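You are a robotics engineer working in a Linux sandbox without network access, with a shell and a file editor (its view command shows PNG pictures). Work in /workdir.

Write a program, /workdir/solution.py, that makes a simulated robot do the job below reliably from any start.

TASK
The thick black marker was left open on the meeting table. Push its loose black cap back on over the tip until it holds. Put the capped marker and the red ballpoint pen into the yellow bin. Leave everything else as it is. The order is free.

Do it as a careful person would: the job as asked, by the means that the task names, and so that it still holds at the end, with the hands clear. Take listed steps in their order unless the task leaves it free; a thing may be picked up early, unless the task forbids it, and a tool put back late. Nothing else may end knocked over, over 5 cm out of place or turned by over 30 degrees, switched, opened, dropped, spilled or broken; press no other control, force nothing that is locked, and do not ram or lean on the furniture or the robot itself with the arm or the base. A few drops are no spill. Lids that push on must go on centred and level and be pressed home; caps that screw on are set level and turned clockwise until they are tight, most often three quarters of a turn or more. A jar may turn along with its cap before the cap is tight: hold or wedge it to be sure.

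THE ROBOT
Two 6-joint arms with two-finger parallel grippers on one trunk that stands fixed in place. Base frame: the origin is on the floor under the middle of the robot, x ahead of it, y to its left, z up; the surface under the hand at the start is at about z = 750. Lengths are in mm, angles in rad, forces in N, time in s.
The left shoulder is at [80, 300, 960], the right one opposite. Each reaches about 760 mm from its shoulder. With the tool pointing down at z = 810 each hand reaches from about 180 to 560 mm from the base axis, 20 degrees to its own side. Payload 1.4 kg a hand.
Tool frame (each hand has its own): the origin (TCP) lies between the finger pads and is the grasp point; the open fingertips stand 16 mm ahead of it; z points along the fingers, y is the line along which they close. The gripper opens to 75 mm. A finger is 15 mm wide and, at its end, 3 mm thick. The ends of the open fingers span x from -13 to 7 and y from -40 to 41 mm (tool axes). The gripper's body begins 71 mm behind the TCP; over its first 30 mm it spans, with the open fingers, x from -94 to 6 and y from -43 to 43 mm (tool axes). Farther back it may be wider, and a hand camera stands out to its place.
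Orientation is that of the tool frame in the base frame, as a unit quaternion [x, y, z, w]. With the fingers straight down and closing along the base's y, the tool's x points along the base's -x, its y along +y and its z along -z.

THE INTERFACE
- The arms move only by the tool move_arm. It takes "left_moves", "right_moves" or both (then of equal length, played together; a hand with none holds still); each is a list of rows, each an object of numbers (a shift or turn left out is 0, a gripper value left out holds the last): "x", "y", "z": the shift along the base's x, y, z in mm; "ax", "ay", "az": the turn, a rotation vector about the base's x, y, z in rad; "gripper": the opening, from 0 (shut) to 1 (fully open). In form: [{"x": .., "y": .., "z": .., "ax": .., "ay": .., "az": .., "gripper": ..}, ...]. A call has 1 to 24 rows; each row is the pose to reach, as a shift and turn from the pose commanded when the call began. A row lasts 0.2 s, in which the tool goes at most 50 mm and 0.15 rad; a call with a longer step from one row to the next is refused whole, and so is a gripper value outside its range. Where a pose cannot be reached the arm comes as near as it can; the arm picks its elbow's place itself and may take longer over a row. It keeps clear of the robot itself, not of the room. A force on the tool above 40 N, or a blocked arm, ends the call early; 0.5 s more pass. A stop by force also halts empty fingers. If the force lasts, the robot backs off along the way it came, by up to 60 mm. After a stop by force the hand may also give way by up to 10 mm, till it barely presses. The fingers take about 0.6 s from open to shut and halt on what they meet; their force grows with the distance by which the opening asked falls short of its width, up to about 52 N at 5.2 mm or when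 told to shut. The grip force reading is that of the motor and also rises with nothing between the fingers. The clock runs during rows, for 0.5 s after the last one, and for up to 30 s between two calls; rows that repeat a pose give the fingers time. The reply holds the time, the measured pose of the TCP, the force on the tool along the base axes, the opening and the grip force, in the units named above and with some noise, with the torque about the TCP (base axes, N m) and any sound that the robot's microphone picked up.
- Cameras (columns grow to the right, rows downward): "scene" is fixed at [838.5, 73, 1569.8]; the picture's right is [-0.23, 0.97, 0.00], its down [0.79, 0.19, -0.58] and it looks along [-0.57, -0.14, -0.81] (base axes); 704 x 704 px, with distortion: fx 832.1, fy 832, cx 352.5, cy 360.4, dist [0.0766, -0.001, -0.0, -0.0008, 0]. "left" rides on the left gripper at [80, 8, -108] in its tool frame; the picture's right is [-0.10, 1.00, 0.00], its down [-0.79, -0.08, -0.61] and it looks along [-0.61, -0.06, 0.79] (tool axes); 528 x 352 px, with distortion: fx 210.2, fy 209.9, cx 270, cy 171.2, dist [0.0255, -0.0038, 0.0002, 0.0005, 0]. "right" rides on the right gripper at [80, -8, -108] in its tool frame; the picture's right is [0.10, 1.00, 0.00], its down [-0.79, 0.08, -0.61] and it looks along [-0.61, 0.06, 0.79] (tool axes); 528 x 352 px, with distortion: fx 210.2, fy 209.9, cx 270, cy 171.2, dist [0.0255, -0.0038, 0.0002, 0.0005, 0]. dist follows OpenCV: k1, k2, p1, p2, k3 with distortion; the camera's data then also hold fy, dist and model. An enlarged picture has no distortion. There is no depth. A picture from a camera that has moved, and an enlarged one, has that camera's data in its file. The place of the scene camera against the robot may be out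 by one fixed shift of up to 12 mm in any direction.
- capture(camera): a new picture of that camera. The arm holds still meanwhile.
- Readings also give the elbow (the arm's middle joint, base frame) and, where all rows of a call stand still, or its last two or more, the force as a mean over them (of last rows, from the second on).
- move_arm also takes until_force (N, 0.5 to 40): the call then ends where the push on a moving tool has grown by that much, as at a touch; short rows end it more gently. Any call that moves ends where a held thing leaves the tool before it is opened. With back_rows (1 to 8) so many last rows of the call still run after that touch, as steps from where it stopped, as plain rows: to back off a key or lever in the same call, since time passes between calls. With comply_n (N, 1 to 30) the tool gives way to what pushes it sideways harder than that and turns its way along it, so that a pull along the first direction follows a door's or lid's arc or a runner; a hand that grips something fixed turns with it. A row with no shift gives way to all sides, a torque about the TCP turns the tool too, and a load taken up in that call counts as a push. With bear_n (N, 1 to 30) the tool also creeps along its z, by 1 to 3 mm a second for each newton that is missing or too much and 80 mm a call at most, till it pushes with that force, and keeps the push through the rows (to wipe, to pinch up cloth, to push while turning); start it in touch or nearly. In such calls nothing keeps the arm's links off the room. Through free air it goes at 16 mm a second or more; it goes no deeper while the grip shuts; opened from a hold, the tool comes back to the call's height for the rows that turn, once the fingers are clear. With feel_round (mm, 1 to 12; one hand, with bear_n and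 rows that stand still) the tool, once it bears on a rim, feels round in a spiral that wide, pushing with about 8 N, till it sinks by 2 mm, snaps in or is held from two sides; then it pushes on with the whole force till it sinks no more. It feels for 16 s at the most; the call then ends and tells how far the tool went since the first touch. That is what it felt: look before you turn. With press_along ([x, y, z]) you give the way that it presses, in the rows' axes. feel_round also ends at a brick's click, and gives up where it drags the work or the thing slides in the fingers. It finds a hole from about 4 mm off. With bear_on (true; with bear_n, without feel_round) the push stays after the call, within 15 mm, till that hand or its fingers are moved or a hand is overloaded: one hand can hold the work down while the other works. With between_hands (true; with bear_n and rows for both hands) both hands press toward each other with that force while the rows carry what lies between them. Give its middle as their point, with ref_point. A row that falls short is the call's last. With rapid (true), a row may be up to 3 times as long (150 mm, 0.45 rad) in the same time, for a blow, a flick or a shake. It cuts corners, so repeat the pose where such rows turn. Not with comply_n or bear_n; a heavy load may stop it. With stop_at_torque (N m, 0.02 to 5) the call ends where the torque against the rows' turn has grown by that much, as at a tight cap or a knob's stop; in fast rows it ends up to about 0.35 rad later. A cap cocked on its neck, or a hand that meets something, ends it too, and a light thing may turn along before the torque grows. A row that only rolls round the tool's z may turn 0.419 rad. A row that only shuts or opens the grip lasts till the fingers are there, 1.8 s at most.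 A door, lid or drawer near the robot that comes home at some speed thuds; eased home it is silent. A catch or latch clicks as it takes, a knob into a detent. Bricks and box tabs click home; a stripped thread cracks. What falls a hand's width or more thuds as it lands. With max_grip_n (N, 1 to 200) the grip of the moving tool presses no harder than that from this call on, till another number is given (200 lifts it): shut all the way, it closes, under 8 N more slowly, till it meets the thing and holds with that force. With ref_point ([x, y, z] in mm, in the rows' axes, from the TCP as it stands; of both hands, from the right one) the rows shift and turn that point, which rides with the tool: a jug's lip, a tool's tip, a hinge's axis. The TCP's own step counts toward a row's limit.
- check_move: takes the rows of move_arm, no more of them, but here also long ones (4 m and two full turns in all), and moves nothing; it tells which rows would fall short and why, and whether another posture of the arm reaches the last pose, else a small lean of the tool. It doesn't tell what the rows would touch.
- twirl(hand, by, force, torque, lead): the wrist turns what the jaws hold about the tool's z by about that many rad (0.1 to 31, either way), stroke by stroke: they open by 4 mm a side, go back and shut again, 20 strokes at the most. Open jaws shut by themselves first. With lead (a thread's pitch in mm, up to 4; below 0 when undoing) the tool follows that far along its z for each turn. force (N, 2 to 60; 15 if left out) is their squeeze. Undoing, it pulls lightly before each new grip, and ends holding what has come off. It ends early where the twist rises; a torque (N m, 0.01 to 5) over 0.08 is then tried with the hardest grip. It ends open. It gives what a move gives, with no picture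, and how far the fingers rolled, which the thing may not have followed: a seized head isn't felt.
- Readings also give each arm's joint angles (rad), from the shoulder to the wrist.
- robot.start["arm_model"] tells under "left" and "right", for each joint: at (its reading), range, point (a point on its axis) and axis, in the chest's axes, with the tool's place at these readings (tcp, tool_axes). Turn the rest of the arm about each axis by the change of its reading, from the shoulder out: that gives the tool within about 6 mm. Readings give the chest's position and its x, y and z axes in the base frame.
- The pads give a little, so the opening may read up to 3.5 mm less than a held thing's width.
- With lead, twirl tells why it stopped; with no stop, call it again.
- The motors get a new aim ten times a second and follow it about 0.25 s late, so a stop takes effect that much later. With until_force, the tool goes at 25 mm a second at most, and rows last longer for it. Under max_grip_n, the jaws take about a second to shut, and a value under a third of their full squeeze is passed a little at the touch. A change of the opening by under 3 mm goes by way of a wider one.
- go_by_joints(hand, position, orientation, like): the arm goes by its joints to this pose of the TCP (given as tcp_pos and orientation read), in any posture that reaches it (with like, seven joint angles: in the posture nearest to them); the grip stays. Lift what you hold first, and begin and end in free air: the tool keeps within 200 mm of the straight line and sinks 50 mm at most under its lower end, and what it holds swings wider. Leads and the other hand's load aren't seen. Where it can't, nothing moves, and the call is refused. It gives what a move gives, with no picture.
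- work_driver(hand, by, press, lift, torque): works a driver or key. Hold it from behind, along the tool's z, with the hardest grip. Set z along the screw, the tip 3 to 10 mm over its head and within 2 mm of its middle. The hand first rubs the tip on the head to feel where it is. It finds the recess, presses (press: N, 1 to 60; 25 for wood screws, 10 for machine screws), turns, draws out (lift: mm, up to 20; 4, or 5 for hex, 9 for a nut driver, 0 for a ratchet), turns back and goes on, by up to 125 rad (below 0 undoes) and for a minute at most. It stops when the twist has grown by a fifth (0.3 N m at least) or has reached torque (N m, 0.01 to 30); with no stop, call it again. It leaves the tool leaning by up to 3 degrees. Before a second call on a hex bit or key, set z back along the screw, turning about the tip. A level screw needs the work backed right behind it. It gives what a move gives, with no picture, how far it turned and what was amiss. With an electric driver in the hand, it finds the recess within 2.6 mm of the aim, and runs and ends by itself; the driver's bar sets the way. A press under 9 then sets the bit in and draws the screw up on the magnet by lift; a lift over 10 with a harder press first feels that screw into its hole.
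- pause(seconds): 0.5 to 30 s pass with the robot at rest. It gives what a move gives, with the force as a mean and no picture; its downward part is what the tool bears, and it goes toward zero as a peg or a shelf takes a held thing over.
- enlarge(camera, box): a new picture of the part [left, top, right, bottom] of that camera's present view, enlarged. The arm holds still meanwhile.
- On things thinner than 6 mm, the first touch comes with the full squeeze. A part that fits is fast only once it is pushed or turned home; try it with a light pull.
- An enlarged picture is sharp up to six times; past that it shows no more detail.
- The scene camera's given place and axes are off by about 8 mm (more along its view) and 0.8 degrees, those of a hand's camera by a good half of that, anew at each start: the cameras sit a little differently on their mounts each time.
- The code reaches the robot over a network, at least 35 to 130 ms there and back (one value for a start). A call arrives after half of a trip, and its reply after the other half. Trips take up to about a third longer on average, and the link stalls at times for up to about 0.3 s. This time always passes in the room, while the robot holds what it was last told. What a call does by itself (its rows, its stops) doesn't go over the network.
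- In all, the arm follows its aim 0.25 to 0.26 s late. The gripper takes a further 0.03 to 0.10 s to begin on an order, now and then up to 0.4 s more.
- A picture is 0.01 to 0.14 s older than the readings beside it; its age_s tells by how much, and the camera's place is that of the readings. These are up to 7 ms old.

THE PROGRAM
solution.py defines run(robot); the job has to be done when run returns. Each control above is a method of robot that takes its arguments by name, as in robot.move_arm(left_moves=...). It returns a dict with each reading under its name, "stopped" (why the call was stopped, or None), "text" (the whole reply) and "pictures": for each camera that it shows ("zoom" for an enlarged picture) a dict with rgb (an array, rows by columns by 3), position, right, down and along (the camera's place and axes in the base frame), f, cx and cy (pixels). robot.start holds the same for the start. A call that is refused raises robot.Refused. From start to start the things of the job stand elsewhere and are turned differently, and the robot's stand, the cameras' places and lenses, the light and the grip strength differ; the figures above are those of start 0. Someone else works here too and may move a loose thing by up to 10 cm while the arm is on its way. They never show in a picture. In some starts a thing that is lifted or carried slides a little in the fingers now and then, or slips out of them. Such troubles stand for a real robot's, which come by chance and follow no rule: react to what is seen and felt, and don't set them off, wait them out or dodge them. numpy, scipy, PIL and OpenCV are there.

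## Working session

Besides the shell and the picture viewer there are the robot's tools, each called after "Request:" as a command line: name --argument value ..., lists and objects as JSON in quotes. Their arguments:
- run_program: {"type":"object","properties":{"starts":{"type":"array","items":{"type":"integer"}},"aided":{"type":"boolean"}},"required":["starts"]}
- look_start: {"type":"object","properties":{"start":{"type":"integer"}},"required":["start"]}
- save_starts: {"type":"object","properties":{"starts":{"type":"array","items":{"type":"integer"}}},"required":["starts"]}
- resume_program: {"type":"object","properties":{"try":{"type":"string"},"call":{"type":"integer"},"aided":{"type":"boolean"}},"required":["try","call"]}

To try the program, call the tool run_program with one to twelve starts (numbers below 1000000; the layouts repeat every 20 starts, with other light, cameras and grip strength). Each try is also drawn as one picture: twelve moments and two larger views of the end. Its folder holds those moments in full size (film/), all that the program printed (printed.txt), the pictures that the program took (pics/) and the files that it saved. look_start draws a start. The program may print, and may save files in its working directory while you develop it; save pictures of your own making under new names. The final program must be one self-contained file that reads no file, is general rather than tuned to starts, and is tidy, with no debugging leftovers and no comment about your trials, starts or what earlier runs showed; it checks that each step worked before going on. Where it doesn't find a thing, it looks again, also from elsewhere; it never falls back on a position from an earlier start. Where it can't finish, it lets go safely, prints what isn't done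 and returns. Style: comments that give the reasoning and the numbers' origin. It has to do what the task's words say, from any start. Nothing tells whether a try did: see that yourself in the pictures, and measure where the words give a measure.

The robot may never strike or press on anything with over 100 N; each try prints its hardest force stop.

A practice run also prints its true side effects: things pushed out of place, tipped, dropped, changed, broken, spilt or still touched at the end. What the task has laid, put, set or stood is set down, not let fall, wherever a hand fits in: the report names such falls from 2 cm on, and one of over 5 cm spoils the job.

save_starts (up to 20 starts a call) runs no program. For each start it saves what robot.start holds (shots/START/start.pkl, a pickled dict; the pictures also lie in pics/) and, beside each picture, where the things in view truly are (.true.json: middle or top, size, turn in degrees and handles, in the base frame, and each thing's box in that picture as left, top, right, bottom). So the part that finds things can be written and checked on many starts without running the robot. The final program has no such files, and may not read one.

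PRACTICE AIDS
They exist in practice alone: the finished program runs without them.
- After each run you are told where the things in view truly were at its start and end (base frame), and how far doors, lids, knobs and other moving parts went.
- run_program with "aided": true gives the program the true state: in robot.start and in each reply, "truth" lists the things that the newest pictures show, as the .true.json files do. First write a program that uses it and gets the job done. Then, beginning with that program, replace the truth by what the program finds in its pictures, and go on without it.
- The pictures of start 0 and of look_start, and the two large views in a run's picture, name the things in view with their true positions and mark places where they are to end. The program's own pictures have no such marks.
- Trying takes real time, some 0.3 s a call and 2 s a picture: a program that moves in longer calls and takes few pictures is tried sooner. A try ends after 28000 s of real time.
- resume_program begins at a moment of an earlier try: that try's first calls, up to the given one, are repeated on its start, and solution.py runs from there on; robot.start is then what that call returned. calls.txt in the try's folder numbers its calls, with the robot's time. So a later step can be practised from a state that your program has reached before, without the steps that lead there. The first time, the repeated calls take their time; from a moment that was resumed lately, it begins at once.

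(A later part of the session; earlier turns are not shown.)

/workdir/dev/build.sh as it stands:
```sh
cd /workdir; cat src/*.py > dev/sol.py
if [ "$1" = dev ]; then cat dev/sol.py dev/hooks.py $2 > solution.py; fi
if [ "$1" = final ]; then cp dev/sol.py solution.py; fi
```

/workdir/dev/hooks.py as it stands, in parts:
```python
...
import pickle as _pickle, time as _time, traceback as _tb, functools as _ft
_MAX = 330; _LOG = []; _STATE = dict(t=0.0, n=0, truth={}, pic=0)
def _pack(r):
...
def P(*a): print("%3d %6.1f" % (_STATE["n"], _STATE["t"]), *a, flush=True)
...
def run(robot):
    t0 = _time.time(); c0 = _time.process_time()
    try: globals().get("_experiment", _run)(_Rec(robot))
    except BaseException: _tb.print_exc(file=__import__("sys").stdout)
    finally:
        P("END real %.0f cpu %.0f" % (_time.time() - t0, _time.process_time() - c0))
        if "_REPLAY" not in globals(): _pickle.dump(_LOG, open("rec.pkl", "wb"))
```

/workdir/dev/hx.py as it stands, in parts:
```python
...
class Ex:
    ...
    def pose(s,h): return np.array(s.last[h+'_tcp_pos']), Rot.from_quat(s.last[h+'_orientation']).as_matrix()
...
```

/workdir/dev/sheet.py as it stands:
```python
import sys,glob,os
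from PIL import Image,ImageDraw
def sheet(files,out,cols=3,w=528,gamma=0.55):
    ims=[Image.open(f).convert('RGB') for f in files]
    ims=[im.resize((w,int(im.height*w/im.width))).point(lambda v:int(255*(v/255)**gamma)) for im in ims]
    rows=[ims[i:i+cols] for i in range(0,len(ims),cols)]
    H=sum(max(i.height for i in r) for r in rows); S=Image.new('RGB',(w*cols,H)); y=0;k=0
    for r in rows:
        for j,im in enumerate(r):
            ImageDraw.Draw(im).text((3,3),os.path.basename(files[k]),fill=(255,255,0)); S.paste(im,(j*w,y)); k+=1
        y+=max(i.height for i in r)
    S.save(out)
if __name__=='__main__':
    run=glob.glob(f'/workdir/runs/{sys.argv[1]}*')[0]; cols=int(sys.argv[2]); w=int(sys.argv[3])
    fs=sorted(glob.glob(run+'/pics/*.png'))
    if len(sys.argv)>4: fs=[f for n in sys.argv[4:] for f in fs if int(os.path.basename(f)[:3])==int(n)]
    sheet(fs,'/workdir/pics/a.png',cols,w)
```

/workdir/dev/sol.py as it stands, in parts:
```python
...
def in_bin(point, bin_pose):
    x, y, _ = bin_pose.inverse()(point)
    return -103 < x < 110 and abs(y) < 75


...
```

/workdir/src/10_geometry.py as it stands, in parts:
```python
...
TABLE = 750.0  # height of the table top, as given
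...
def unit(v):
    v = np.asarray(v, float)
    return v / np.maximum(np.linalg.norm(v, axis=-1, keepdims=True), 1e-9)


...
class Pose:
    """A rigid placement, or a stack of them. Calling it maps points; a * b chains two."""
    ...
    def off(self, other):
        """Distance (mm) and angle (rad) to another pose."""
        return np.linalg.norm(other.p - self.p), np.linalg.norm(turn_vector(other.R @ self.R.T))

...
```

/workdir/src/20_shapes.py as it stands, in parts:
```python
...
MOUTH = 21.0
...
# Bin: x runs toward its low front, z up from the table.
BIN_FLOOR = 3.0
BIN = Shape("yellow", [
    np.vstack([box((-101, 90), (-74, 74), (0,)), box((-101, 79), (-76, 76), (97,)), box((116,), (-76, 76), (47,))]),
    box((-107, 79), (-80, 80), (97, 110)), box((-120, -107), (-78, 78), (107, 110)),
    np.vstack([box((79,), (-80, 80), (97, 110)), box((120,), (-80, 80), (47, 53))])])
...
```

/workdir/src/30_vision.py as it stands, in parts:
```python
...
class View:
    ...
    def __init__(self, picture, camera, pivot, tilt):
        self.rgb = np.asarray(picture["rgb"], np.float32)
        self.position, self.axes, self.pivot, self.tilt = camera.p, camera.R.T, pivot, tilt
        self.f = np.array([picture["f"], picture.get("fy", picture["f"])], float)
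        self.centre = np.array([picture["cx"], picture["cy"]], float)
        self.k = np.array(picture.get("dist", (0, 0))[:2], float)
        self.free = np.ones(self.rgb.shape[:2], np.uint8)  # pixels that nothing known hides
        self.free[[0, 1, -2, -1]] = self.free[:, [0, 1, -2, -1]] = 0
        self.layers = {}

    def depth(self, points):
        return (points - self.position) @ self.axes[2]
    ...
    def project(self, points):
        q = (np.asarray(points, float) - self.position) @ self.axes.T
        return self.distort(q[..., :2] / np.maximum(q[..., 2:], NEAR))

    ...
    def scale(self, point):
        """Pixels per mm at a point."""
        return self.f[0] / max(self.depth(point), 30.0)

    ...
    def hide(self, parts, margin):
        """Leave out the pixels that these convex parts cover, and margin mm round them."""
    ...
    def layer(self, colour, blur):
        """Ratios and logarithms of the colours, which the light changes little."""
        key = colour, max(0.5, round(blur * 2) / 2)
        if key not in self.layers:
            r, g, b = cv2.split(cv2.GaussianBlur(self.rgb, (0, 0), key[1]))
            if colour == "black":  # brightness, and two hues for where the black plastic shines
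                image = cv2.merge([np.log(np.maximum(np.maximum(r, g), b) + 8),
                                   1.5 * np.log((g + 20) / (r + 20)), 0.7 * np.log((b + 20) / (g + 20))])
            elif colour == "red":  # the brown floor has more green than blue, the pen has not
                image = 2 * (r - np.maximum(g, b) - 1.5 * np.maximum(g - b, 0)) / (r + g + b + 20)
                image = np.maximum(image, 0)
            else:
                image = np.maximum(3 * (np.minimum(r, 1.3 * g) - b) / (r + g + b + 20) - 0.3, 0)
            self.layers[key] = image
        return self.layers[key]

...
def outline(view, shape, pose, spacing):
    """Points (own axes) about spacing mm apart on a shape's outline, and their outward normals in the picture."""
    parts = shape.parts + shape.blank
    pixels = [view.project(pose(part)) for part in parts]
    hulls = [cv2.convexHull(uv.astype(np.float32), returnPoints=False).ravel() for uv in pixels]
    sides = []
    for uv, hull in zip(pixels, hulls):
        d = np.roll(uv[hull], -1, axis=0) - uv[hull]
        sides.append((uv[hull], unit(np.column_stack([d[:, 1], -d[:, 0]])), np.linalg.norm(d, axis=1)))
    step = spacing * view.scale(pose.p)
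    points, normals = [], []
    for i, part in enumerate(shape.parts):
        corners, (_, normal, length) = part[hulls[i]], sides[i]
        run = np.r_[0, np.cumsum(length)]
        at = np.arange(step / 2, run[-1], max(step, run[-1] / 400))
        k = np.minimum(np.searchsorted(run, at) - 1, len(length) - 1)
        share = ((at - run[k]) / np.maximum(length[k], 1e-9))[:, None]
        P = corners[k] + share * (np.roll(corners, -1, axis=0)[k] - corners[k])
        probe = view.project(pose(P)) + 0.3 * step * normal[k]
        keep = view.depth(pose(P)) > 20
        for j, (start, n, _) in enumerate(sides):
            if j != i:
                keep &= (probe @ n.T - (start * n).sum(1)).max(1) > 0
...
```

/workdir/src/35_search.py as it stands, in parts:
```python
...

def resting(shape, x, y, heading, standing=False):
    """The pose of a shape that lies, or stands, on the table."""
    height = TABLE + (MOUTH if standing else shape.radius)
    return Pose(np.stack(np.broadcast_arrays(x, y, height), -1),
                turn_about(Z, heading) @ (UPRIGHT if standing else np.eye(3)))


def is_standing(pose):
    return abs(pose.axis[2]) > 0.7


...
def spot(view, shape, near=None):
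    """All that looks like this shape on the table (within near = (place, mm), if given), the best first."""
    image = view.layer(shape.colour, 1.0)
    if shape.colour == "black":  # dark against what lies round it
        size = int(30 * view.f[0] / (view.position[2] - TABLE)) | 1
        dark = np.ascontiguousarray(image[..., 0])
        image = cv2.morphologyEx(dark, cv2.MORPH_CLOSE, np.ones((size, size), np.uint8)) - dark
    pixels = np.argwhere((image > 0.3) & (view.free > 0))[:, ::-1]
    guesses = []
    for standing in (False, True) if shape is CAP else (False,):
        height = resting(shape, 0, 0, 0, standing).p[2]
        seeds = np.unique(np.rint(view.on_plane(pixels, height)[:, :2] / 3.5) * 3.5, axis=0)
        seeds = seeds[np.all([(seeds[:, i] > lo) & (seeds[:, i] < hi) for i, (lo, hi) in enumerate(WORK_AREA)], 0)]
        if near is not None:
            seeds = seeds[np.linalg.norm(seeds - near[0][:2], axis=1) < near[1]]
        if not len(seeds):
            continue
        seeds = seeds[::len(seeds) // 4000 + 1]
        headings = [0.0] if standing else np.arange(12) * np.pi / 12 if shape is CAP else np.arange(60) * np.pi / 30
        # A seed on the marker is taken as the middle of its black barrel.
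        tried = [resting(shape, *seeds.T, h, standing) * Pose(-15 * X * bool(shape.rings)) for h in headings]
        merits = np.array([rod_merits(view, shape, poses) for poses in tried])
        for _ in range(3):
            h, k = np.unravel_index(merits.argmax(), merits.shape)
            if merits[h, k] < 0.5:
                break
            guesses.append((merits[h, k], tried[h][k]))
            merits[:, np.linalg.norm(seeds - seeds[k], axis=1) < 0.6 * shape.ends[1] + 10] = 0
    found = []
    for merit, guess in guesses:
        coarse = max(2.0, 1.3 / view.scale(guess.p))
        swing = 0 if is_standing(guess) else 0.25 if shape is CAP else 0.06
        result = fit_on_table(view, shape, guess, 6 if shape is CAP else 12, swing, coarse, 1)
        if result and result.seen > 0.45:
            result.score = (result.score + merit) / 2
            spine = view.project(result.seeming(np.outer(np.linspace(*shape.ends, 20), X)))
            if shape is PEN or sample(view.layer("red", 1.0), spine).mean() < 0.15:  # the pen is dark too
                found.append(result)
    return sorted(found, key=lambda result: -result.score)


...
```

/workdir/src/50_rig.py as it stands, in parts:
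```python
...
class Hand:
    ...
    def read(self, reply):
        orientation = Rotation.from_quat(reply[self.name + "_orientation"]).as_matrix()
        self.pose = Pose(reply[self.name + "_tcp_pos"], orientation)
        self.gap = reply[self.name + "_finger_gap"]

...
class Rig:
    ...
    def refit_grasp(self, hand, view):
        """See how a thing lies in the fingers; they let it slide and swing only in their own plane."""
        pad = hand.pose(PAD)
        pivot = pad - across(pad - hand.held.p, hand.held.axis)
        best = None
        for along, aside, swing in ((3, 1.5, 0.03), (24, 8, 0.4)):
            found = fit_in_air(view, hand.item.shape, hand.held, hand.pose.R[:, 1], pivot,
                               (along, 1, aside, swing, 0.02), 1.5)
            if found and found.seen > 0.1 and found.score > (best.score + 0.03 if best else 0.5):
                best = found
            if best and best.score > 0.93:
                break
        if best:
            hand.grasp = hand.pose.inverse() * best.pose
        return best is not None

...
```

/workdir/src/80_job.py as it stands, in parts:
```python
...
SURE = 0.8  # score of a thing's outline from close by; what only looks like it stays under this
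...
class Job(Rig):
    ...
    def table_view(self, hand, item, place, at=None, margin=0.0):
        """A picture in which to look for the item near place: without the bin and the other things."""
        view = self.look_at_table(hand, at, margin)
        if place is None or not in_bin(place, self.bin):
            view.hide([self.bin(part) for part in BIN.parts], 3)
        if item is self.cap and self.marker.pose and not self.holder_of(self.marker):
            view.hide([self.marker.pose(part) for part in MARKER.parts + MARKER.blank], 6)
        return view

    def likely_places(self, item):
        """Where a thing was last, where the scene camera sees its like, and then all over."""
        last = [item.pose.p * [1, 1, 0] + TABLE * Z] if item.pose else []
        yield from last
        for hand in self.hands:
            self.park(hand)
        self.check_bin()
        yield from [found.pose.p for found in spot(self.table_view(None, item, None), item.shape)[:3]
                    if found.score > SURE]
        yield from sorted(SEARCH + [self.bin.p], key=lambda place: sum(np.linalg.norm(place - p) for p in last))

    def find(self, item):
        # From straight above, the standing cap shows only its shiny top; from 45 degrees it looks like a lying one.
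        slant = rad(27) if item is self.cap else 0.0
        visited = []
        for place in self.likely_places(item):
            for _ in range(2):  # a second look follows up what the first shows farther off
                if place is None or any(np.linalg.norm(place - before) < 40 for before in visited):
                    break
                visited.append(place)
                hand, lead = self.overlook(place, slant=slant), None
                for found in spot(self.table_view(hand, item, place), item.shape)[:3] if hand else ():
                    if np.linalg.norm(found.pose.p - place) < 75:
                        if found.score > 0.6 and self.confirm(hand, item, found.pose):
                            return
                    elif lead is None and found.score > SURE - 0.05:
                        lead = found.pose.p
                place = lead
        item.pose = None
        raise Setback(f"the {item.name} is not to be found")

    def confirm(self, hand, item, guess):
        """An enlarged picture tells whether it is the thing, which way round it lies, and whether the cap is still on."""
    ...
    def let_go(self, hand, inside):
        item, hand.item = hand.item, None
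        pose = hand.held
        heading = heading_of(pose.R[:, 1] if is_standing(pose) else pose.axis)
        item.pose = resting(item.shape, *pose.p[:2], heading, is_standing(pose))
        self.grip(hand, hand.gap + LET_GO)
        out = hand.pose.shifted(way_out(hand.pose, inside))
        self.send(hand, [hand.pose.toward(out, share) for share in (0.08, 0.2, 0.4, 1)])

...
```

Request:
run_program --starts '[0,2]' --aided true

```text
start 0: the program ran to its end; ended at 89 s after 60 calls; force stops 0; side effects: black marker is still touched; picture: runs/009_start0/film.png
truly, at the start (base frame, mm): permanent marker middle [369.0, 152.0, 758.0], turned -97.0 degrees; parts bin middle [564.0, 4.0, 805.0], turned -98.0 degrees; ballpoint pen middle [424.0, -187.0, 755.0], turned -70.0 degrees; red pen button middle [358.0, -212.0, 755.0], slid to -0.0 (shut 0.0, open 5.0); pencil middle [510.0, 219.0, 754.0], turned -85.0 degrees; marker cap middle [351.0, -50.0, 771.0], turned -90.0 degrees; ballpoint pen middle [620.0, 645.0, 755.0], turned 169.0 degrees
truly, at the end (base frame, mm): permanent marker middle [295.0, 170.0, 773.0], turned 122.0 degrees; parts bin middle [564.0, 4.0, 805.0], turned -98.0 degrees; ballpoint pen middle [592.0, 18.0, 761.0], turned -6.0 degrees; pencil middle [510.0, 219.0, 754.0], turned -85.0 degrees; marker cap middle [351.0, -50.0, 771.0], turned -90.0 degrees; red pen button middle [586.0, -52.0, 761.0], slid to -0.0 (shut 0.0, open 5.0)
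truly, parts that move: red pen button slides from 0 (shut) to 5 (open) mm: -0 at the start, -0 to -0 on the way, -0 at the end; cable box lid turns from 0 (shut) to 105 (open) degrees: -0 at the start, -0 to -0 on the way, -0 at the end
1.9   -> touch_down [367.  143.4 765.1] hd115 lean0 vs goal [ 0.7 -1.6  4.1] F [-1.9, 1.5, 6.8]
 54   83.1   -> grip left 16.0
 56   84.8         fit_in_air black (-68, 68.0) 0.98/0.69 [362.2 148.  791.4] hd-64 el1 v [-1.7  0.3 -0.  -1.2  0. ]
 56   84.8   -> check_grasp left True grasp [ 0.4  0.3 11.7] hd179 el-2 held [362.2 148.  791.4] hd-64 el1 TRUE [365.0, 157.0, 796.0] yaw -177.0 tilt 92
 56   84.8 lay_down left .
 57   87.7   -> travel left [291.  153.9 831.1] hd80 lean1 off 8.1
 58   87.7         fit_on_table yellow (0, 0) 0.90/0.90 [569.9  14.3 748.9] hd-98 el0 v [ 1.2  1.4 -1.7  0.2 -0.1  0.1]
 59   87.7         fit_in_air black (-68, 68.0) 0.97/0.70 [291.7 154.4 819.6] hd-99 el2 v [-0.   0.2  0.3 -0.5 -0.1]
 59   87.7   -> check_grasp left True grasp [ 0.4  0.5 11.5] hd-179 el-3 held [291.7 154.4 819.6] hd-99 el2 TRUE [297.0, 164.0, 824.0] yaw 160.0 tilt 91
Traceback (most recent call last):
  File "solution.py", line 1713, in run
    try: globals().get("_experiment", _run)(_Rec(robot))
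         ~~~~~~~~~~~~~~~~~~~~~~~~~~~~~~~~~~^^^^^^^^^^^^^
  File "solution.py", line 1629, in run
    Job(robot).work()
    ~~~~~~~~~~~~~~~^^
  File "solution.py", line 1616, in work
    and self.attempt(step))
        ~~~~~~~~~~~~^^^^^^
  File "solution.py", line 1602, in attempt
    action()
    ~~~~~~^^
  File "solution.py", line 1675, in g
    r = f(s, *a, **k)
  File "solution.py", line 1552, in put_cap_on
    return self.fetch(self.marker, joining_options(self.marker, hand))
           ~~~~~~~~~~^^^^^^^^^^^^^^^^^^^^^^^^^^^^^^^^^^^^^^^^^^^^^^^^^
  File "solution.py", line 1514, in fetch
    self.lay_down(taken.hand, wanted)
    ~~~~~~~~~~~~~^^^^^^^^^^^^^^^^^^^^
  File "solution.py", line 1675, in g
    r = f(s, *a, **k)
  File "solution.py", line 1499, in lay_down
    self.touch_down(hand, pose * hand.grasp.inverse())
    ~~~~~~~~~~~~~~~^^^^^^^^^^^^^^^^^^^^^^^^^^^^^^^^^^^
  File "solution.py", line 1675, in g
    r = f(s, *a, **k)
  File "solution.py", line 906, in touch_down
    self.move(hand, [{"z": 0}] * 8, bear_n=3, press_along=[0, 0, -1])
    ~~~~~~~~~^^^^^^^^^^^^^^^^^^^^^^^^^^^^^^^^^^^^^^^^^^^^^^^^^^^^^^^^
  File "solution.py", line 809, in move
    reply = self.robot.move_arm(**{hand.name + "_moves": rows}, **options)
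  File "solution.py", line 1648, in call
    if _STATE["n"] >= _MAX: raise KeyboardInterrupt("call budget")
                            ^^^^^^^^^^^^^^^^^^^^^^^^^^^^^^^^^^^^^^
KeyboardInterrupt: call budget
 60   89.4 END real 163 cpu 10

start 2: the program ran to its end; ended at 88 s after 60 calls; force stops 0; side effects: black marker is still touched; picture: runs/009_start2/film.png
truly, at the start (base frame, mm): permanent marker middle [319.0, 102.0, 758.0], turned -97.0 degrees; parts bin middle [567.0, -110.0, 805.0], turned 88.0 degrees; ballpoint pen middle [374.0, -237.0, 755.0], turned -70.0 degrees; red pen button middle [308.0, -262.0, 755.0], slid to -0.0 (shut 0.0, open 5.0); pencil middle [460.0, 169.0, 754.0], turned -85.0 degrees; marker cap middle [301.0, -100.0, 771.0], turned -90.0 degrees; ballpoint pen middle [570.0, 595.0, 755.0], turned 169.0 degrees; cable box lid middle [706.0, -100.0, 748.0], turned to -0.0 degrees (shut 0.0, open 105.0); ballpoint pen middle [657.0, 618.0, 755.0], turned 26.0 degrees; clear pen button middle [584.0, 665.0, 755.0], slid to -0.0 (shut 0.0, open 5.0)
truly, at the end (base frame, mm): permanent marker middle [298.0, 239.0, 824.0], turned -71.0 degrees; parts bin middle [567.0, -111.0, 805.0], turned 88.0 degrees; ballpoint pen middle [601.0, -115.0, 761.0], turned -3.0 degrees; pencil middle [460.0, 169.0, 754.0], turned -85.0 degrees; marker cap middle [301.0, -100.0, 771.0], turned -90.0 degrees; cable box lid middle [706.0, -100.0, 748.0], turned to -0.0 degrees (shut 0.0, open 105.0)
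truly, parts that move: red pen button slides from 0 (shut) to 5 (open) mm: -0 at the start, -0 to -0 on the way, -0 at the end; cable box lid turns from 0 (shut) to 105 (open) degrees: -0 at the start, -0 to -0 on the way, -0 at the end; clear pen button slides from 0 (shut) to 5 (open) mm: -0 at the start, -0 to -0 on the way, -0 at the end
[317.   95.4 756.2] hd-65 el0 v [ 0.9 -2.   0.2 -0.1 -0.6 -0.6]
 51   76.6   -> track [317.   95.4 756.2] hd-65 el0 TRUE [319.0, 102.0, 758.0] yaw -97.0 tilt 90
 54   79.0         fit_on_table black (-68, 68.0) 0.81/1.00 [317.5  96.5 756.3] hd-65 el0 v [ 0.4  1.   0.1  0.2 -0.8 -0.2]
 54   79.0   -> track [317.5  96.5 756.3] hd-65 el0 TRUE [319.0, 102.0, 758.0] yaw -97.0 tilt 90
 56   82.3   -> touch_down [316.6  97.7 766.2] hd114 lean0 vs goal [-0.  -0.6  2.3] F [-1.6, 0.4, 5.8]
 57   83.5   -> grip left 15.9
 59   85.2         fit_in_air black (-68, 68.0) 0.99/0.65 [310.5 100.7 797.5] hd-65 el0 v [-1.  -0.   0.5 -0.1  0.2]
 59   85.2   -> check_grasp left True grasp [-1.  -0.   9.4] hd179 el-1 held [310.5 100.7 797.5] hd-65 el0 TRUE [312.0, 105.0, 799.0] yaw 169.0 tilt 91
 59   85.2 lay_down left .
 60   87.5   -> travel left [296.8 237.3 830.8] hd100 lean1 off 11.1
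Traceback (most recent call last):
  File "solution.py", line 1713, in run
    try: globals().get("_experiment", _run)(_Rec(robot))
         ~~~~~~~~~~~~~~~~~~~~~~~~~~~~~~~~~~^^^^^^^^^^^^^
  File "solution.py", line 1629, in run
    Job(robot).work()
    ~~~~~~~~~~~~~~~^^
  File "solution.py", line 1616, in work
    and self.attempt(step))
        ~~~~~~~~~~~~^^^^^^
  File "solution.py", line 1602, in attempt
    action()
    ~~~~~~^^
  File "solution.py", line 1675, in g
    r = f(s, *a, **k)
  File "solution.py", line 1552, in put_cap_on
    return self.fetch(self.marker, joining_options(self.marker, hand))
           ~~~~~~~~~~^^^^^^^^^^^^^^^^^^^^^^^^^^^^^^^^^^^^^^^^^^^^^^^^^
  File "solution.py", line 1514, in fetch
    self.lay_down(taken.hand, wanted)
    ~~~~~~~~~~~~~^^^^^^^^^^^^^^^^^^^^
  File "solution.py", line 1675, in g
    r = f(s, *a, **k)
  File "solution.py", line 1497, in lay_down
    self.check_bin()
    ~~~~~~~~~~~~~~^^
  File "solution.py", line 1370, in check_bin
    found = fit_on_table(self.look_at_table(), BIN, self.bin_in_scene, 12, 0.04, 4.0)
                         ~~~~~~~~~~~~~~~~~~^^
  File "solution.py", line 927, in look_at_table
    view = self.look(hand, at, margin)
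  File "solution.py", line 918, in look
    view = View(self.robot.capture(camera=name)["pictures"][name], *camera)
                ~~~~~~~~~~~~~~~~~~^^^^^^^^^^^^^
  File "solution.py", line 1648, in call
    if _STATE["n"] >= _MAX: raise KeyboardInterrupt("call budget")
                            ^^^^^^^^^^^^^^^^^^^^^^^^^^^^^^^^^^^^^^
KeyboardInterrupt: call budget
 60   87.5 END real 154 cpu 9
```

```bash
cd /workdir; for r in 009_start0 009_start2; do grep -v 'fit_on_table\|spot \|^ *File\|^    \|Traceback' runs/$r/printed.txt | cut -c1-170 | head -50; done; grep -A12 'find pen' runs/009_start0/printed.txt | tail -12 | cut -c1-150
```

```text
  0    0.0 find_bin
  1    0.0 overlook [546.  12. 799.] 190.0
  2    4.3   -> travel right [ 547.3 -133.5  930.7] hd90 lean41 off 5.4
  3    4.3   -> find_bin [563.    7.5 753. ] hd-97 el0 TRUE [564.0, 4.0, 805.0] yaw -98.0 tilt 0
  3    4.3 put_away pen
  3    4.3 find pen
  4    8.4   -> travel right [ 396.5 -293.7  878.2] hd-179 lean1 off 8.7
  6    8.4 overlook [ 419. -182.  755.]
  7   11.6   -> travel right [ 439.6 -225.2  859.7] hd120 lean13 off 5.0
  9   11.6   -> confirm True [ 425.2 -187.8  754.9] hd19 el0 TRUE [424.0, -187.0, 755.0] yaw -70.0 tilt 90
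  9   11.6 pick pen right grasp [-37.5   0.   22.2] hd180 el14 lim 21
 10   16.4   -> travel right [ 388.  -202.8  818.6] hd-161 lean14 off 4.1
 12   16.4   -> track [ 424.1 -184.2  756.8] hd20 el0 TRUE [424.0, -187.0, 755.0] yaw -70.0 tilt 90
 15   18.8   -> track [ 421.9 -184.8  758.6] hd20 el0 TRUE [424.0, -187.0, 755.0] yaw -70.0 tilt 90
 17   22.0   -> touch_down [ 384.3 -198.8  768.3] hd-159 lean15 vs goal [ 1.8  0.4 -2. ] F [0.1, -0.9, 5.8]
 18   23.2   -> grip right 11.9
 20   25.0         fit_in_air red (-74, 65) 0.78/0.64 [ 414.4 -187.2  798.6] hd20 el-1 v [-0.6 -1.7 -0.5  0.2  0.2]
 20   25.0         fit_in_air red (-74, 65) 0.78/0.64 [ 414.6 -187.1  797.8] hd20 el0 v [-0.4 -1.7 -1.6 -0.4  0.1]
 20   25.0   -> check_grasp right True grasp [-36.   -1.6  19.8] hd179 el14 held [ 414.4 -187.2  798.6] hd20 el-1 TRUE [415.0, -190.0, 795.0] yaw 147.0 tilt 92
 20   25.0 put_away pen
 20   25.0    place_in_bin right [-13.   31.9  13.2] hd178 el4 room 19.7
 21   30.0   -> travel right [544.2 -64.7 917.9] hd-94 lean26 off 12.2
 23   30.0         fit_in_air red (-74, 65) 0.72/0.63 [555.9 -25.  912.6] hd80 el5 v [ 0.6 -0.4 -0.  -0.2 -0.3]
 23   30.0         fit_in_air red (-74, 65) 0.77/0.72 [559.8 -30.9 890. ] hd74 el-18 v [-3.5  0.6 -7.8 24.1  1.1]
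 23   30.0   -> check_grasp right True grasp [-24.   -0.3  39.9] hd178 el38 held [559.8 -30.9 890. ] hd74 el-18 TRUE [555.0, -30.0, 904.0] yaw 8.0 tilt 86
 32   43.0   -> touch_down [589.9 -21.4 790.1] hd-85 lean47 vs goal [ 5.4  2.7 10.9] F [-2.8, -1.0, 4.1]
 32   43.0 let_go right 1.0
 33   44.6   -> grip right 26.1
 34   46.9   -> let_go [ 514.3 -149.4  901.7] hd-87 lean44
 34   46.9 put_away pen
 34   46.9 find pen
 34   46.9 overlook [603.  22. 750.]
 35   50.8   -> travel right [ 393.9 -300.4  887. ] hd-178 lean0 off 4.5
 37   58.7   -> travel left [466.6 -57.9 894.2] hd29 lean42 off 3.1
 39   58.7   -> confirm True [595.7  12.9 752.8] hd86 el0 TRUE [592.0, 18.0, 761.0] yaw -6.0 tilt 90
 39   58.7 put_cap_on
 39   58.7 find marker
 41   67.1   -> travel left [399.9 303.7 890.6] hd-179 lean1 off 5.1
 43   67.1 overlook [372. 165. 758.]
 44   70.9   -> travel left [394.6 209.3 859.3] hd-119 lean15 off 3.2
 46   70.9   -> confirm True [373.1 148.  754.4] hd-64 el0 TRUE [369.0, 152.0, 758.0] yaw -97.0 tilt 90
 46   70.9 pick marker left grasp [-2.   0.   7.6] hd180 el0 lim 99
 47   77.0   -> travel left [371.7 146.4 814.8] hd116 lean0 off 4.1
 49   77.0   -> track [368.  142.7 753.7] hd-64 el0 TRUE [369.0, 152.0, 758.0] yaw -97.0 tilt 90
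 51   78.6   -> track [367.1 143.2 753.4] hd-64 el0 TRUE [369.0, 152.0, 758.0] yaw -97.0 tilt 90
 53   81.9   -> touch_down [367.  143.4 765.1] hd115 lean0 vs goal [ 0.7 -1.6  4.1] F [-1.9, 1.5, 6.8]
 54   83.1   -> grip left 16.0
 56   84.8         fit_in_air black (-68, 68.0) 0.98/0.69 [362.2 148.  791.4] hd-64 el1 v [-1.7  0.3 -0.  -1.2  0. ]
 56   84.8   -> check_grasp left True grasp [ 0.4  0.3 11.7] hd179 el-2 held [362.2 148.  791.4] hd-64 el1 TRUE [365.0, 157.0, 796.0] yaw -177.0 tilt 92
 56   84.8 lay_down left .
  0    0.0 find_bin
  1    0.0 overlook [ 568. -124.  813.] 190.0
  2    5.5   -> travel right [ 529.3 -260.1  941.4] hd75 lean41 off 2.8
  3    5.5   -> find_bin [ 576.  -115.4  745.4] hd84 el0 TRUE [567.0, -110.0, 805.0] yaw 88.0 tilt 0
  3    5.5 put_away pen
  3    5.5 find pen
  4   10.5   -> travel right [ 399.2 -304.2  880.4] hd178 lean1 off 5.1
  6   10.5 overlook [350.   0. 750.]
  7   13.7   -> travel right [372.8 -44.4 856.8] hd120 lean14 off 6.6
  8   13.7 overlook [350. 200. 750.]
  9   16.5   -> travel right [ 399.3 -295.8  876.5] hd179 lean0 off 10.9
 10   19.7   -> travel left [360.9 245.8 848.5] hd-105 lean14 off 3.0
 11   19.7 overlook [ 350. -200.  750.]
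 12   23.1   -> travel left [398.5 303.7 889.3] hd-179 lean0 off 3.9
 13   25.3   -> travel right [ 384.1 -238.   859.7] hd135 lean13 off 9.6
 15   25.3   -> confirm True [ 369.4 -239.8  753.3] hd15 el0 TRUE [374.0, -237.0, 755.0] yaw -70.0 tilt 90
 15   25.3 pick pen right grasp [-40.   0.  11.] hd180 el0 lim 19
 16   29.6   -> travel right [ 328.2 -249.4  814.1] hd-165 lean1 off 6.0
 18   29.6   -> track [ 373.6 -241.1  752.9] hd15 el0 TRUE [374.0, -237.0, 755.0] yaw -70.0 tilt 90
 21   32.1   -> track [ 373.9 -241.9  752.2] hd15 el0 TRUE [374.0, -237.0, 755.0] yaw -70.0 tilt 90
 23   35.4   -> touch_down [ 337.2 -252.3  765.2] hd-164 lean0 vs goal [ 2. -0.  2.] F [-0.4, 0.3, 5.3]
 24   36.5   -> grip right 12.2
 26   38.3         fit_in_air red (-74, 65) 0.82/0.62 [ 367.3 -244.4  795.4] hd15 el-2 v [ 0.7 -1.6 -0.2  0.1  0.1]
 26   38.3         fit_in_air red (-74, 65) 0.82/0.62 [ 367.8 -244.1  794.2] hd15 el-1 v [ 1.2 -1.5 -1.7 -0.4  0.1]
 26   38.3   -> check_grasp right True grasp [-38.2  -1.6  13.9] hd179 el0 held [ 367.3 -244.4  795.4] hd15 el-2 TRUE [367.0, -240.0, 799.0] yaw -103.0 tilt 91
 26   38.3 put_away pen
 26   38.3    place_in_bin right [ -6.3 -34.3  13.6] hd-2 el-4 room 20.4
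 27   43.1   -> travel right [ 560.8 -145.8  916.3] hd-97 lean17 off 7.6
 29   43.1         fit_in_air red (-74, 65) 0.81/0.62 [ 572.  -108.9  901.6] hd81 el-3 v [ 0.4 -0.2 -0.3  0.3  0.1]
 29   43.1         fit_in_air red (-74, 65) 0.81/0.62 [ 573.4 -106.6  896.5] hd82 el0 v [ 3.2  0.4 -6.9 -2.2 -0.1]
 29   43.1   -> check_grasp right True grasp [-38.6  -1.7  14.4] hd179 el1 held [ 572.  -108.9  901.6] hd81 el-3 TRUE [570.0, -106.0, 905.0] yaw -17.0 tilt 95
 36   52.6   -> touch_down [ 596.1 -154.5  775.1] hd-97 lean19 vs goal [6.8 2.9 0.5] F [-2.0, 0.2, 3.9]
 36   52.6 let_go right 1.0
 37   53.8   -> grip right 26.0
 38   55.7   -> let_go [ 545.3 -147.4  884.1] hd-96 lean16
 38   55.7 put_away pen
 38   55.7 find pen
 38   55.7 overlook [ 607. -118.  750.]
 40   63.3   -> travel right [ 576.5 -234.8  915.4] hd75 lean29 off 6.6
 42   63.3   -> confirm True [ 605.5 -117.9  753.7] hd82 el0 TRUE [601.0, -115.0, 761.0] yaw -3.0 tilt 90
 42   63.3 put_cap_on
 42   63.3 find marker
 43   68.5   -> travel right [ 395.7 -304.1  886.9] hd178 lean1 off 2.9
 45   68.5 overlook [327.  90. 758.]
 46   71.5   -> travel left [369.3 117.2 860.4] hd-150 lean14 off 3.7
 48   71.5   -> confirm True [316.1  97.5 756. ] hd-65 el0 TRUE [319.0, 102.0, 758.0] yaw -97.0 tilt 90
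 48   71.5 pick marker left grasp [-2.   0.   7.6] hd180 el0 lim 99
 49   76.6   -> travel left [312.6  96.6 813.7] hd115 lean0 off 6.2
 51   76.6   -> track [317.   95.4 756.2] hd-65 el0 TRUE [319.0, 102.0, 758.0] yaw -97.0 tilt 90
 54   79.0   -> track [317.5  96.5 756.3] hd-65 el0 TRUE [319.0, 102.0, 758.0] yaw -97.0 tilt 90
 34   46.9 overlook [603.  22. 750.]
 35   50.8   -> travel right [ 393.9 -300.4  887. ] hd-178 lean0 off 4.5
 37   58.7   -> travel left [466.6 -57.9 894.2] hd29 lean42 off 3.1
 38   58.7         spot red (-74, 65) 0.63/1.00 [592.9  14.6 754.7] hd87 el0 v [-2.1 -9.9 -0.3  3.1 -0.5  0.2]
 38   58.7         spot red (-74, 65) 0.57/1.00 [589.9 -20.3 755. ] hd-93 el0 v [-1.6  4.2 -0.  -3.4  0.3  0. ]
 39   58.7         spot red (-74, 65) 0.73/1.00 [600.8  13.9 752.6] hd86 el0 v [  5.8 -14.1  -2.4  -3.7  -1.2   1.6]
 39   58.7         spot red (-74, 65) 0.68/1.00 [591.3  -8.3 755.2] hd-93 el0 v [-0.2 12.7  0.2  2.8  0.3 -0.1]
 39   58.7         fit_on_table red (-74, 65) 0.86/1.00 [600.3  13.2 751.1] hd86 el0 v [-0.6 -0.7 -1.5  0.1 -1.   1.3]
 39   58.7         fit_on_table red (-74, 65) 0.66/1.00 [591.5  -7.3 755.1] hd-93 el0 v [ 0.2  1.  -0.1  0.1  0.4 -0. ]
 39   58.7         fit_on_table red (-74, 65) 0.87/1.00 [595.7  12.9 752.8] hd86 el0 v [ 2.8 -1.7 -1.9 -0.9 -1.5  0.2]
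 39   58.7         fit_on_table red (-74, 65) 0.26/1.00 [599.3   3.2 752.4] hd-96 el0 v [-1.  -1.7 -0.2 -3.2 -0.3  0.4]
 39   58.7         fit_on_table red (-74, 65) 0.85/1.00 [596.2   6.9 752. ] hd87 el0 v [ 4.3  6.1 -3.2  0.4  0.5  0.6]
```

```bash
cd /workdir && python3 dev/sheet.py 009_start0 4 480 && ls runs/009_start0/pics/*.png | wc -l
```

```text
28
```

View /workdir/runs/009_start0/film.png

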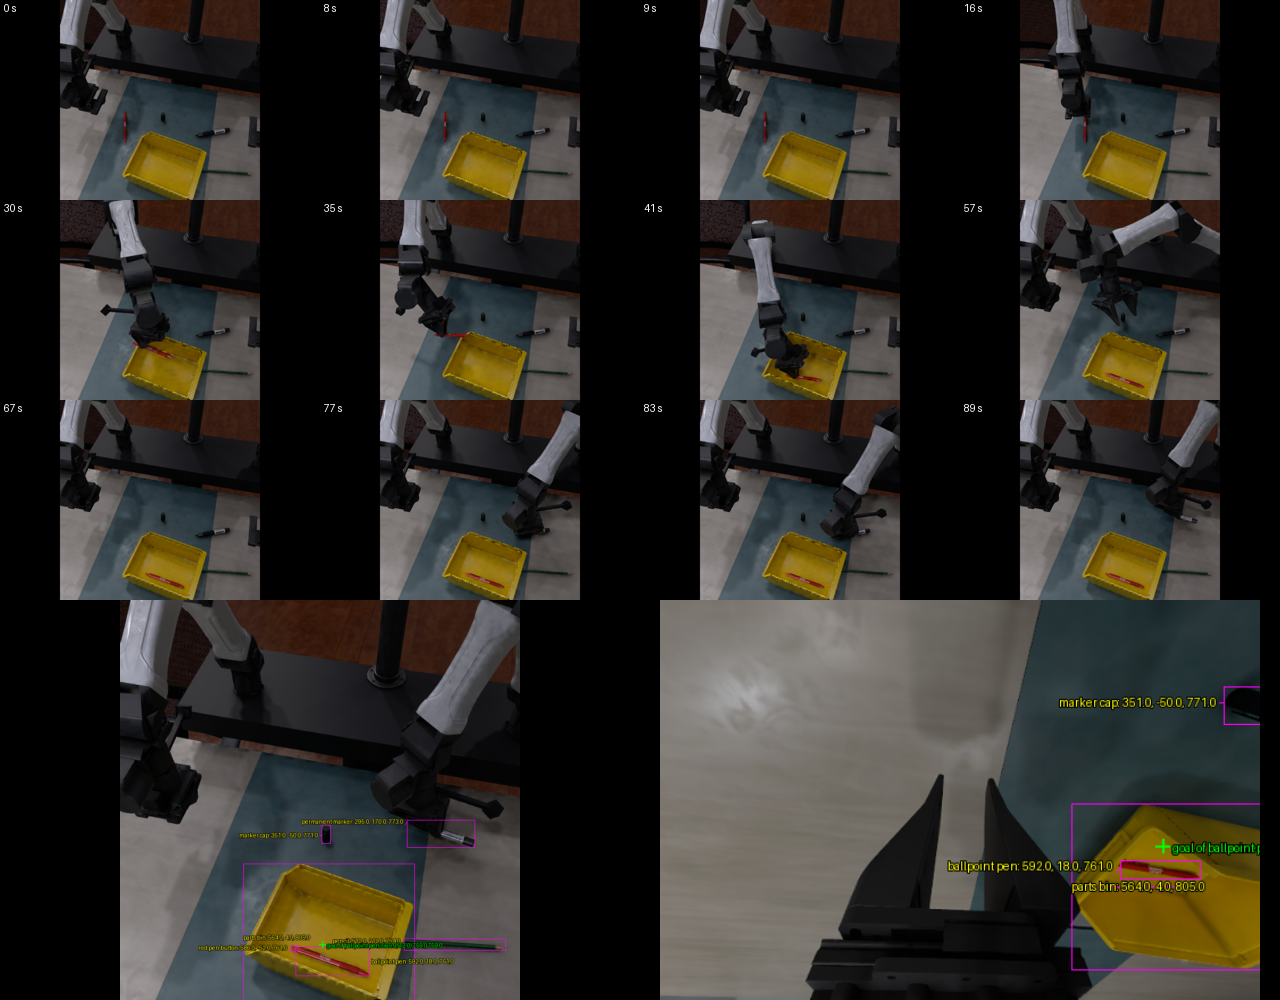

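```bash
cd /workdir/dev && python3 rp.py 009_start0 15 20 23 24 39 56 > /tmp/o.txt; cp ../pics/a.png ../pics/b.png; python3 rp.py 009_start2 6 15 cols=2 > /tmp/o.txt; grep '^  6 ' /tmp/o.txt | cut -c1-150
```

```text
  6   10.5         spot red (-74, 65) 0.72/0.61 [ 364.2 -257.5  755.1] hd-160 el0 v [-3.3 -2.   0.1  1.2 -0.   0.1]
  6   10.5         spot red (-74, 65) 0.55/0.92 [ 318.5 -274.2  754.7] hd-160 el0 v [10.5  5.8 -0.3 -4.4  0.1 -0.1]
  6   10.5 overlook [350.   0. 750.]
```

View /workdir/pics/b.png

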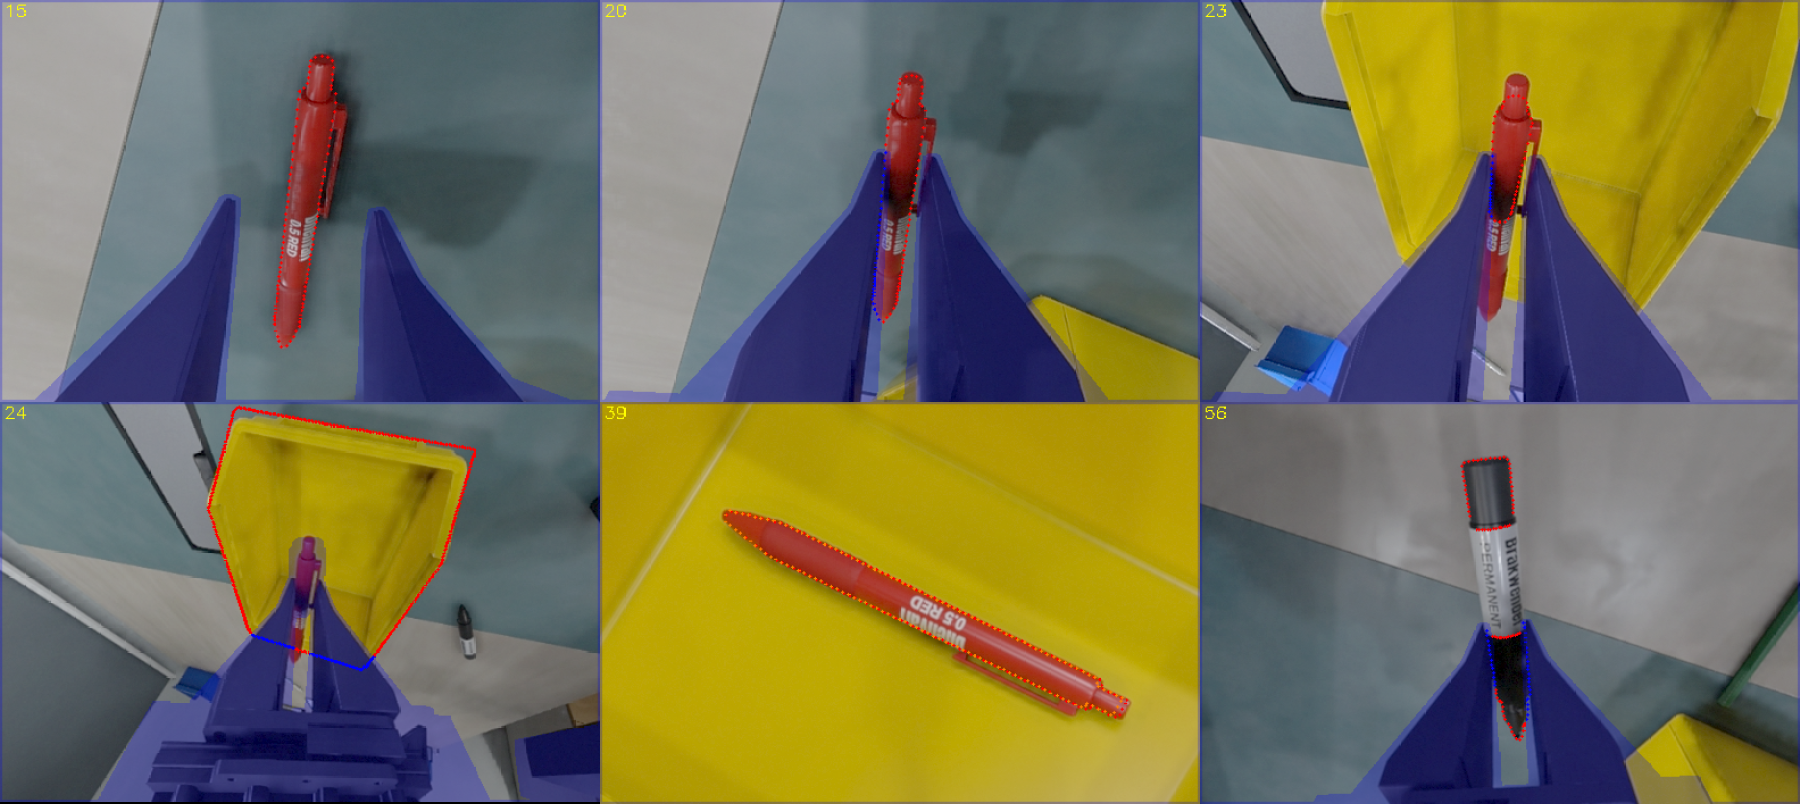

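View /workdir/pics/a.png

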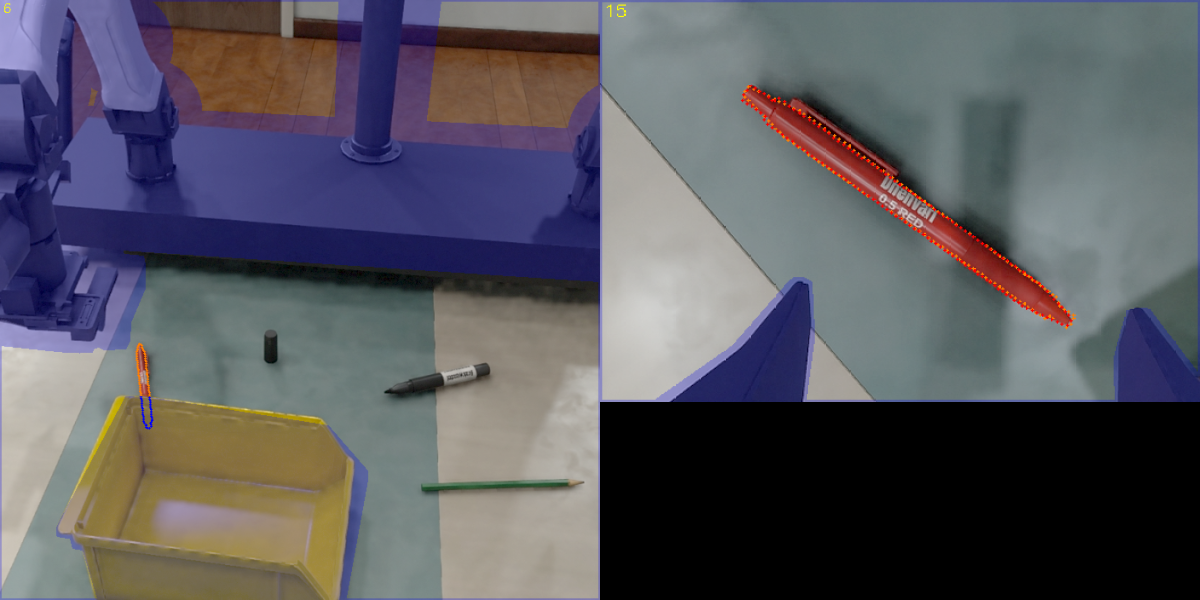

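```bash
cd /workdir && python3 - <<'E'
p='src/30_vision.py'; s=open(p).read()
s=s.replace('''            elif colour == "red":  # the brown floor has more green than blue, the pen has not
                image = 2 * (r - np.maximum(g, b) - 1.5 * np.maximum(g - b, 0)) / (r + g + b + 20)
                image = np.maximum(image, 0)
''','''            elif colour == "red":
                image = np.maximum(2 * (r - g) / (r + g + b + 20), 0)
''')
s=s.replace('''        self.layers = {}
''','''        self.layers = {}
        self.ground = TABLE  # the height of what the things in it lie on
''')
s=s.replace('''        corners, (_, normal, length) = part[hulls[i]], sides[i]
''','''        corners, (_, normal, length) = part[hulls[i]], sides[i]
        length = length * (1 + stress * (normal @ lengthwise) ** 4)
''')
s=s.replace('''    step = spacing * view.scale(pose.p)
''','''    step = spacing * view.scale(pose.p)
    # Only its ends tell where along itself a slender thing lies, so they get more points.
    lengthwise = unit(np.diff(view.project(pose([-X, X])), axis=0)[0])
    stress = np.ptp(shape.ends) / (4 * shape.radius) if shape.radius else 0.0
''')
open(p,'w').write(s)

p='src/20_shapes.py'; s=open(p).read()
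s=s.replace("BIN_FLOOR = 3.0","BIN_FLOOR = 6.0")
open(p,'w').write(s)

p='src/35_search.py'; s=open(p).read()
s=s.replace('''def resting(shape, x, y, heading, standing=False):
    """The pose of a shape that lies, or stands, on the table."""
    height = TABLE + (MOUTH if standing else shape.radius)''','''def resting(shape, x, y, heading, standing=False, ground=TABLE):
    """The pose of a shape that lies, or stands, on the table."""
    height = ground + (MOUTH if standing else shape.radius)''')
old=s[s.index('    image = view.layer(shape.colour, 1.0)\n    if shape.colour == "black"'):s.index("    pixels = np.argwhere((image > 0.3)")]
new='''    image = view.layer(shape.colour, 1.0)
    image = -image[..., 0] if shape.colour == "black" else image
    size = int(30 * view.f[0] / (view.position[2] - TABLE)) | 1  # only what is narrower than this is of interest
    image = cv2.morphologyEx(image, cv2.MORPH_TOPHAT, np.ones((size, size), np.uint8))
'''
s=s.replace(old,new)
s=s.replace("resting(shape, 0, 0, 0, standing).p[2]","resting(shape, 0, 0, 0, standing, view.ground).p[2]")
s=s.replace('''        tried = [resting(shape, *seeds.T, h, standing) * Pose(-15 * X * bool(shape.rings)) for h in headings]''','''        tried = [resting(shape, *seeds.T, h, standing, view.ground) * Pose(-15 * X * bool(shape.rings))
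                 for h in headings]''')
s=s.replace('''spine).mean() < 0.15:''','''spine).mean() < 0.3:''')
open(p,'w').write(s)

p='src/50_rig.py'; s=open(p).read()
s=s.replace("(best.score + 0.03 if best else 0.5)","(best.score + 0.05 if best else 0.5)").replace("best.score > 0.93","best.score > 0.9")
open(p,'w').write(s)

p='src/80_job.py'; s=open(p).read()
s=s.replace('''        if place is None or not in_bin(place, self.bin):
            view.hide([self.bin(part) for part in BIN.parts], 3)
''','''        if place is not None and in_bin(place, self.bin):
            view.ground += BIN_FLOOR
        else:
            view.hide([self.bin(part) for part in BIN.parts], 3)
''')
s=s.replace('''                    if found.score > SURE]
        yield from sorted''','''                    if found.score > 0.65]
        yield from sorted''')
s=s.replace('''        item.pose = resting(item.shape, *pose.p[:2], heading, is_standing(pose))''','''        item.pose = resting(item.shape, *pose.p[:2], heading, is_standing(pose), TABLE + BIN_FLOOR * inside)''')
open(p,'w').write(s)
E
bash dev/build.sh dev; cd dev; python3 rp.py 009_start0 new 15 20 23 39 56 59 | grep 'fit_in_air\|confirm\|track\|Error\|diverged' | cut -c1-150;  python3 rp.py 009_start2 new | grep 'fit_in_air\|confirm\|track\|Error\|diverged' | cut -c1-150
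```

```text
  9   11.6   -> confirm True [ 424.9 -187.8  754.6] hd19 el0 TRUE [424.0, -187.0, 755.0] yaw -70.0 tilt 90
 12   16.4   -> track [ 424.5 -184.2  757. ] hd20 el0 TRUE [424.0, -187.0, 755.0] yaw -70.0 tilt 90
 15   18.8   -> track [ 421.6 -185.   759.2] hd20 el0 TRUE [424.0, -187.0, 755.0] yaw -70.0 tilt 90
 20   25.0         fit_in_air red (-74, 65) 0.86/0.71 [ 413.4 -187.7  798.9] hd20 el-1 v [-1.3 -1.7 -0.8 -0.1  0.1]
 20   25.0         fit_in_air red (-74, 65) 0.86/0.72 [ 414.8 -187.   797.5] hd20 el0 v [ 0.3 -1.6 -2.5 -0.7  0.1]
 23   30.0         fit_in_air red (-74, 65) 0.80/0.70 [555.4 -26.3 912.2] hd80 el5 v [ 0.4 -0.  -0.4 -0.  -0.2]
 23   30.0         fit_in_air red (-74, 65) 0.81/0.70 [556.4 -23.3 910.1] hd80 el6 v [ 3.2  0.2 -3.5 -1.  -0.2]
    raise End(f'diverged at {s.n}: recorded {was}, asked {name}')
End: diverged at 36: recorded move_arm, asked capture
    raise End(f'diverged at {s.n}: recorded {was}, asked {name}')
End: diverged at 8: recorded capture, asked move_arm
```

```bash
cd /workdir && python3 - <<'E'
p='src/80_job.py'; s=open(p).read()
s=s.replace('''    def find(self, item):
''','''    def find(self, item):
        for hand in self.hands:  # a hand that has just let go of it is well placed
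            if item.pose and not hand.item and np.linalg.norm(hand.pose.p - item.pose.p) < 190 \\
                    and hand.pose.off(hand.home)[0] > 20 and self.confirm(hand, item, item.pose):
                return
''')
open(p,'w').write(s)
p='dev/hooks.py'; s=open(p).read()
s=s.replace("    except BaseException: _tb.print_exc","    except KeyboardInterrupt: P('BUDGET')\n    except BaseException: _tb.print_exc")
s=s.replace("_MAX = 330","_MAX = 200")
open(p,'w').write(s)
E
bash dev/build.sh dev
cat > dev/lg.sh <<'E'
# short log of a run: lg.sh RUN [from [to]]
f=$(ls -d /workdir/runs/$1* | head -1)/printed.txt
grep -v 'fit_on_table\|spot \|fit_in_air\|-> travel' $f | awk -v a=${2:-0} -v b=${3:-9999} '{ if ($1+0>0) n=$1+0; if (n>=a && n<=b) print }' | cut -c1-175
E
```

```text
(no output)
```

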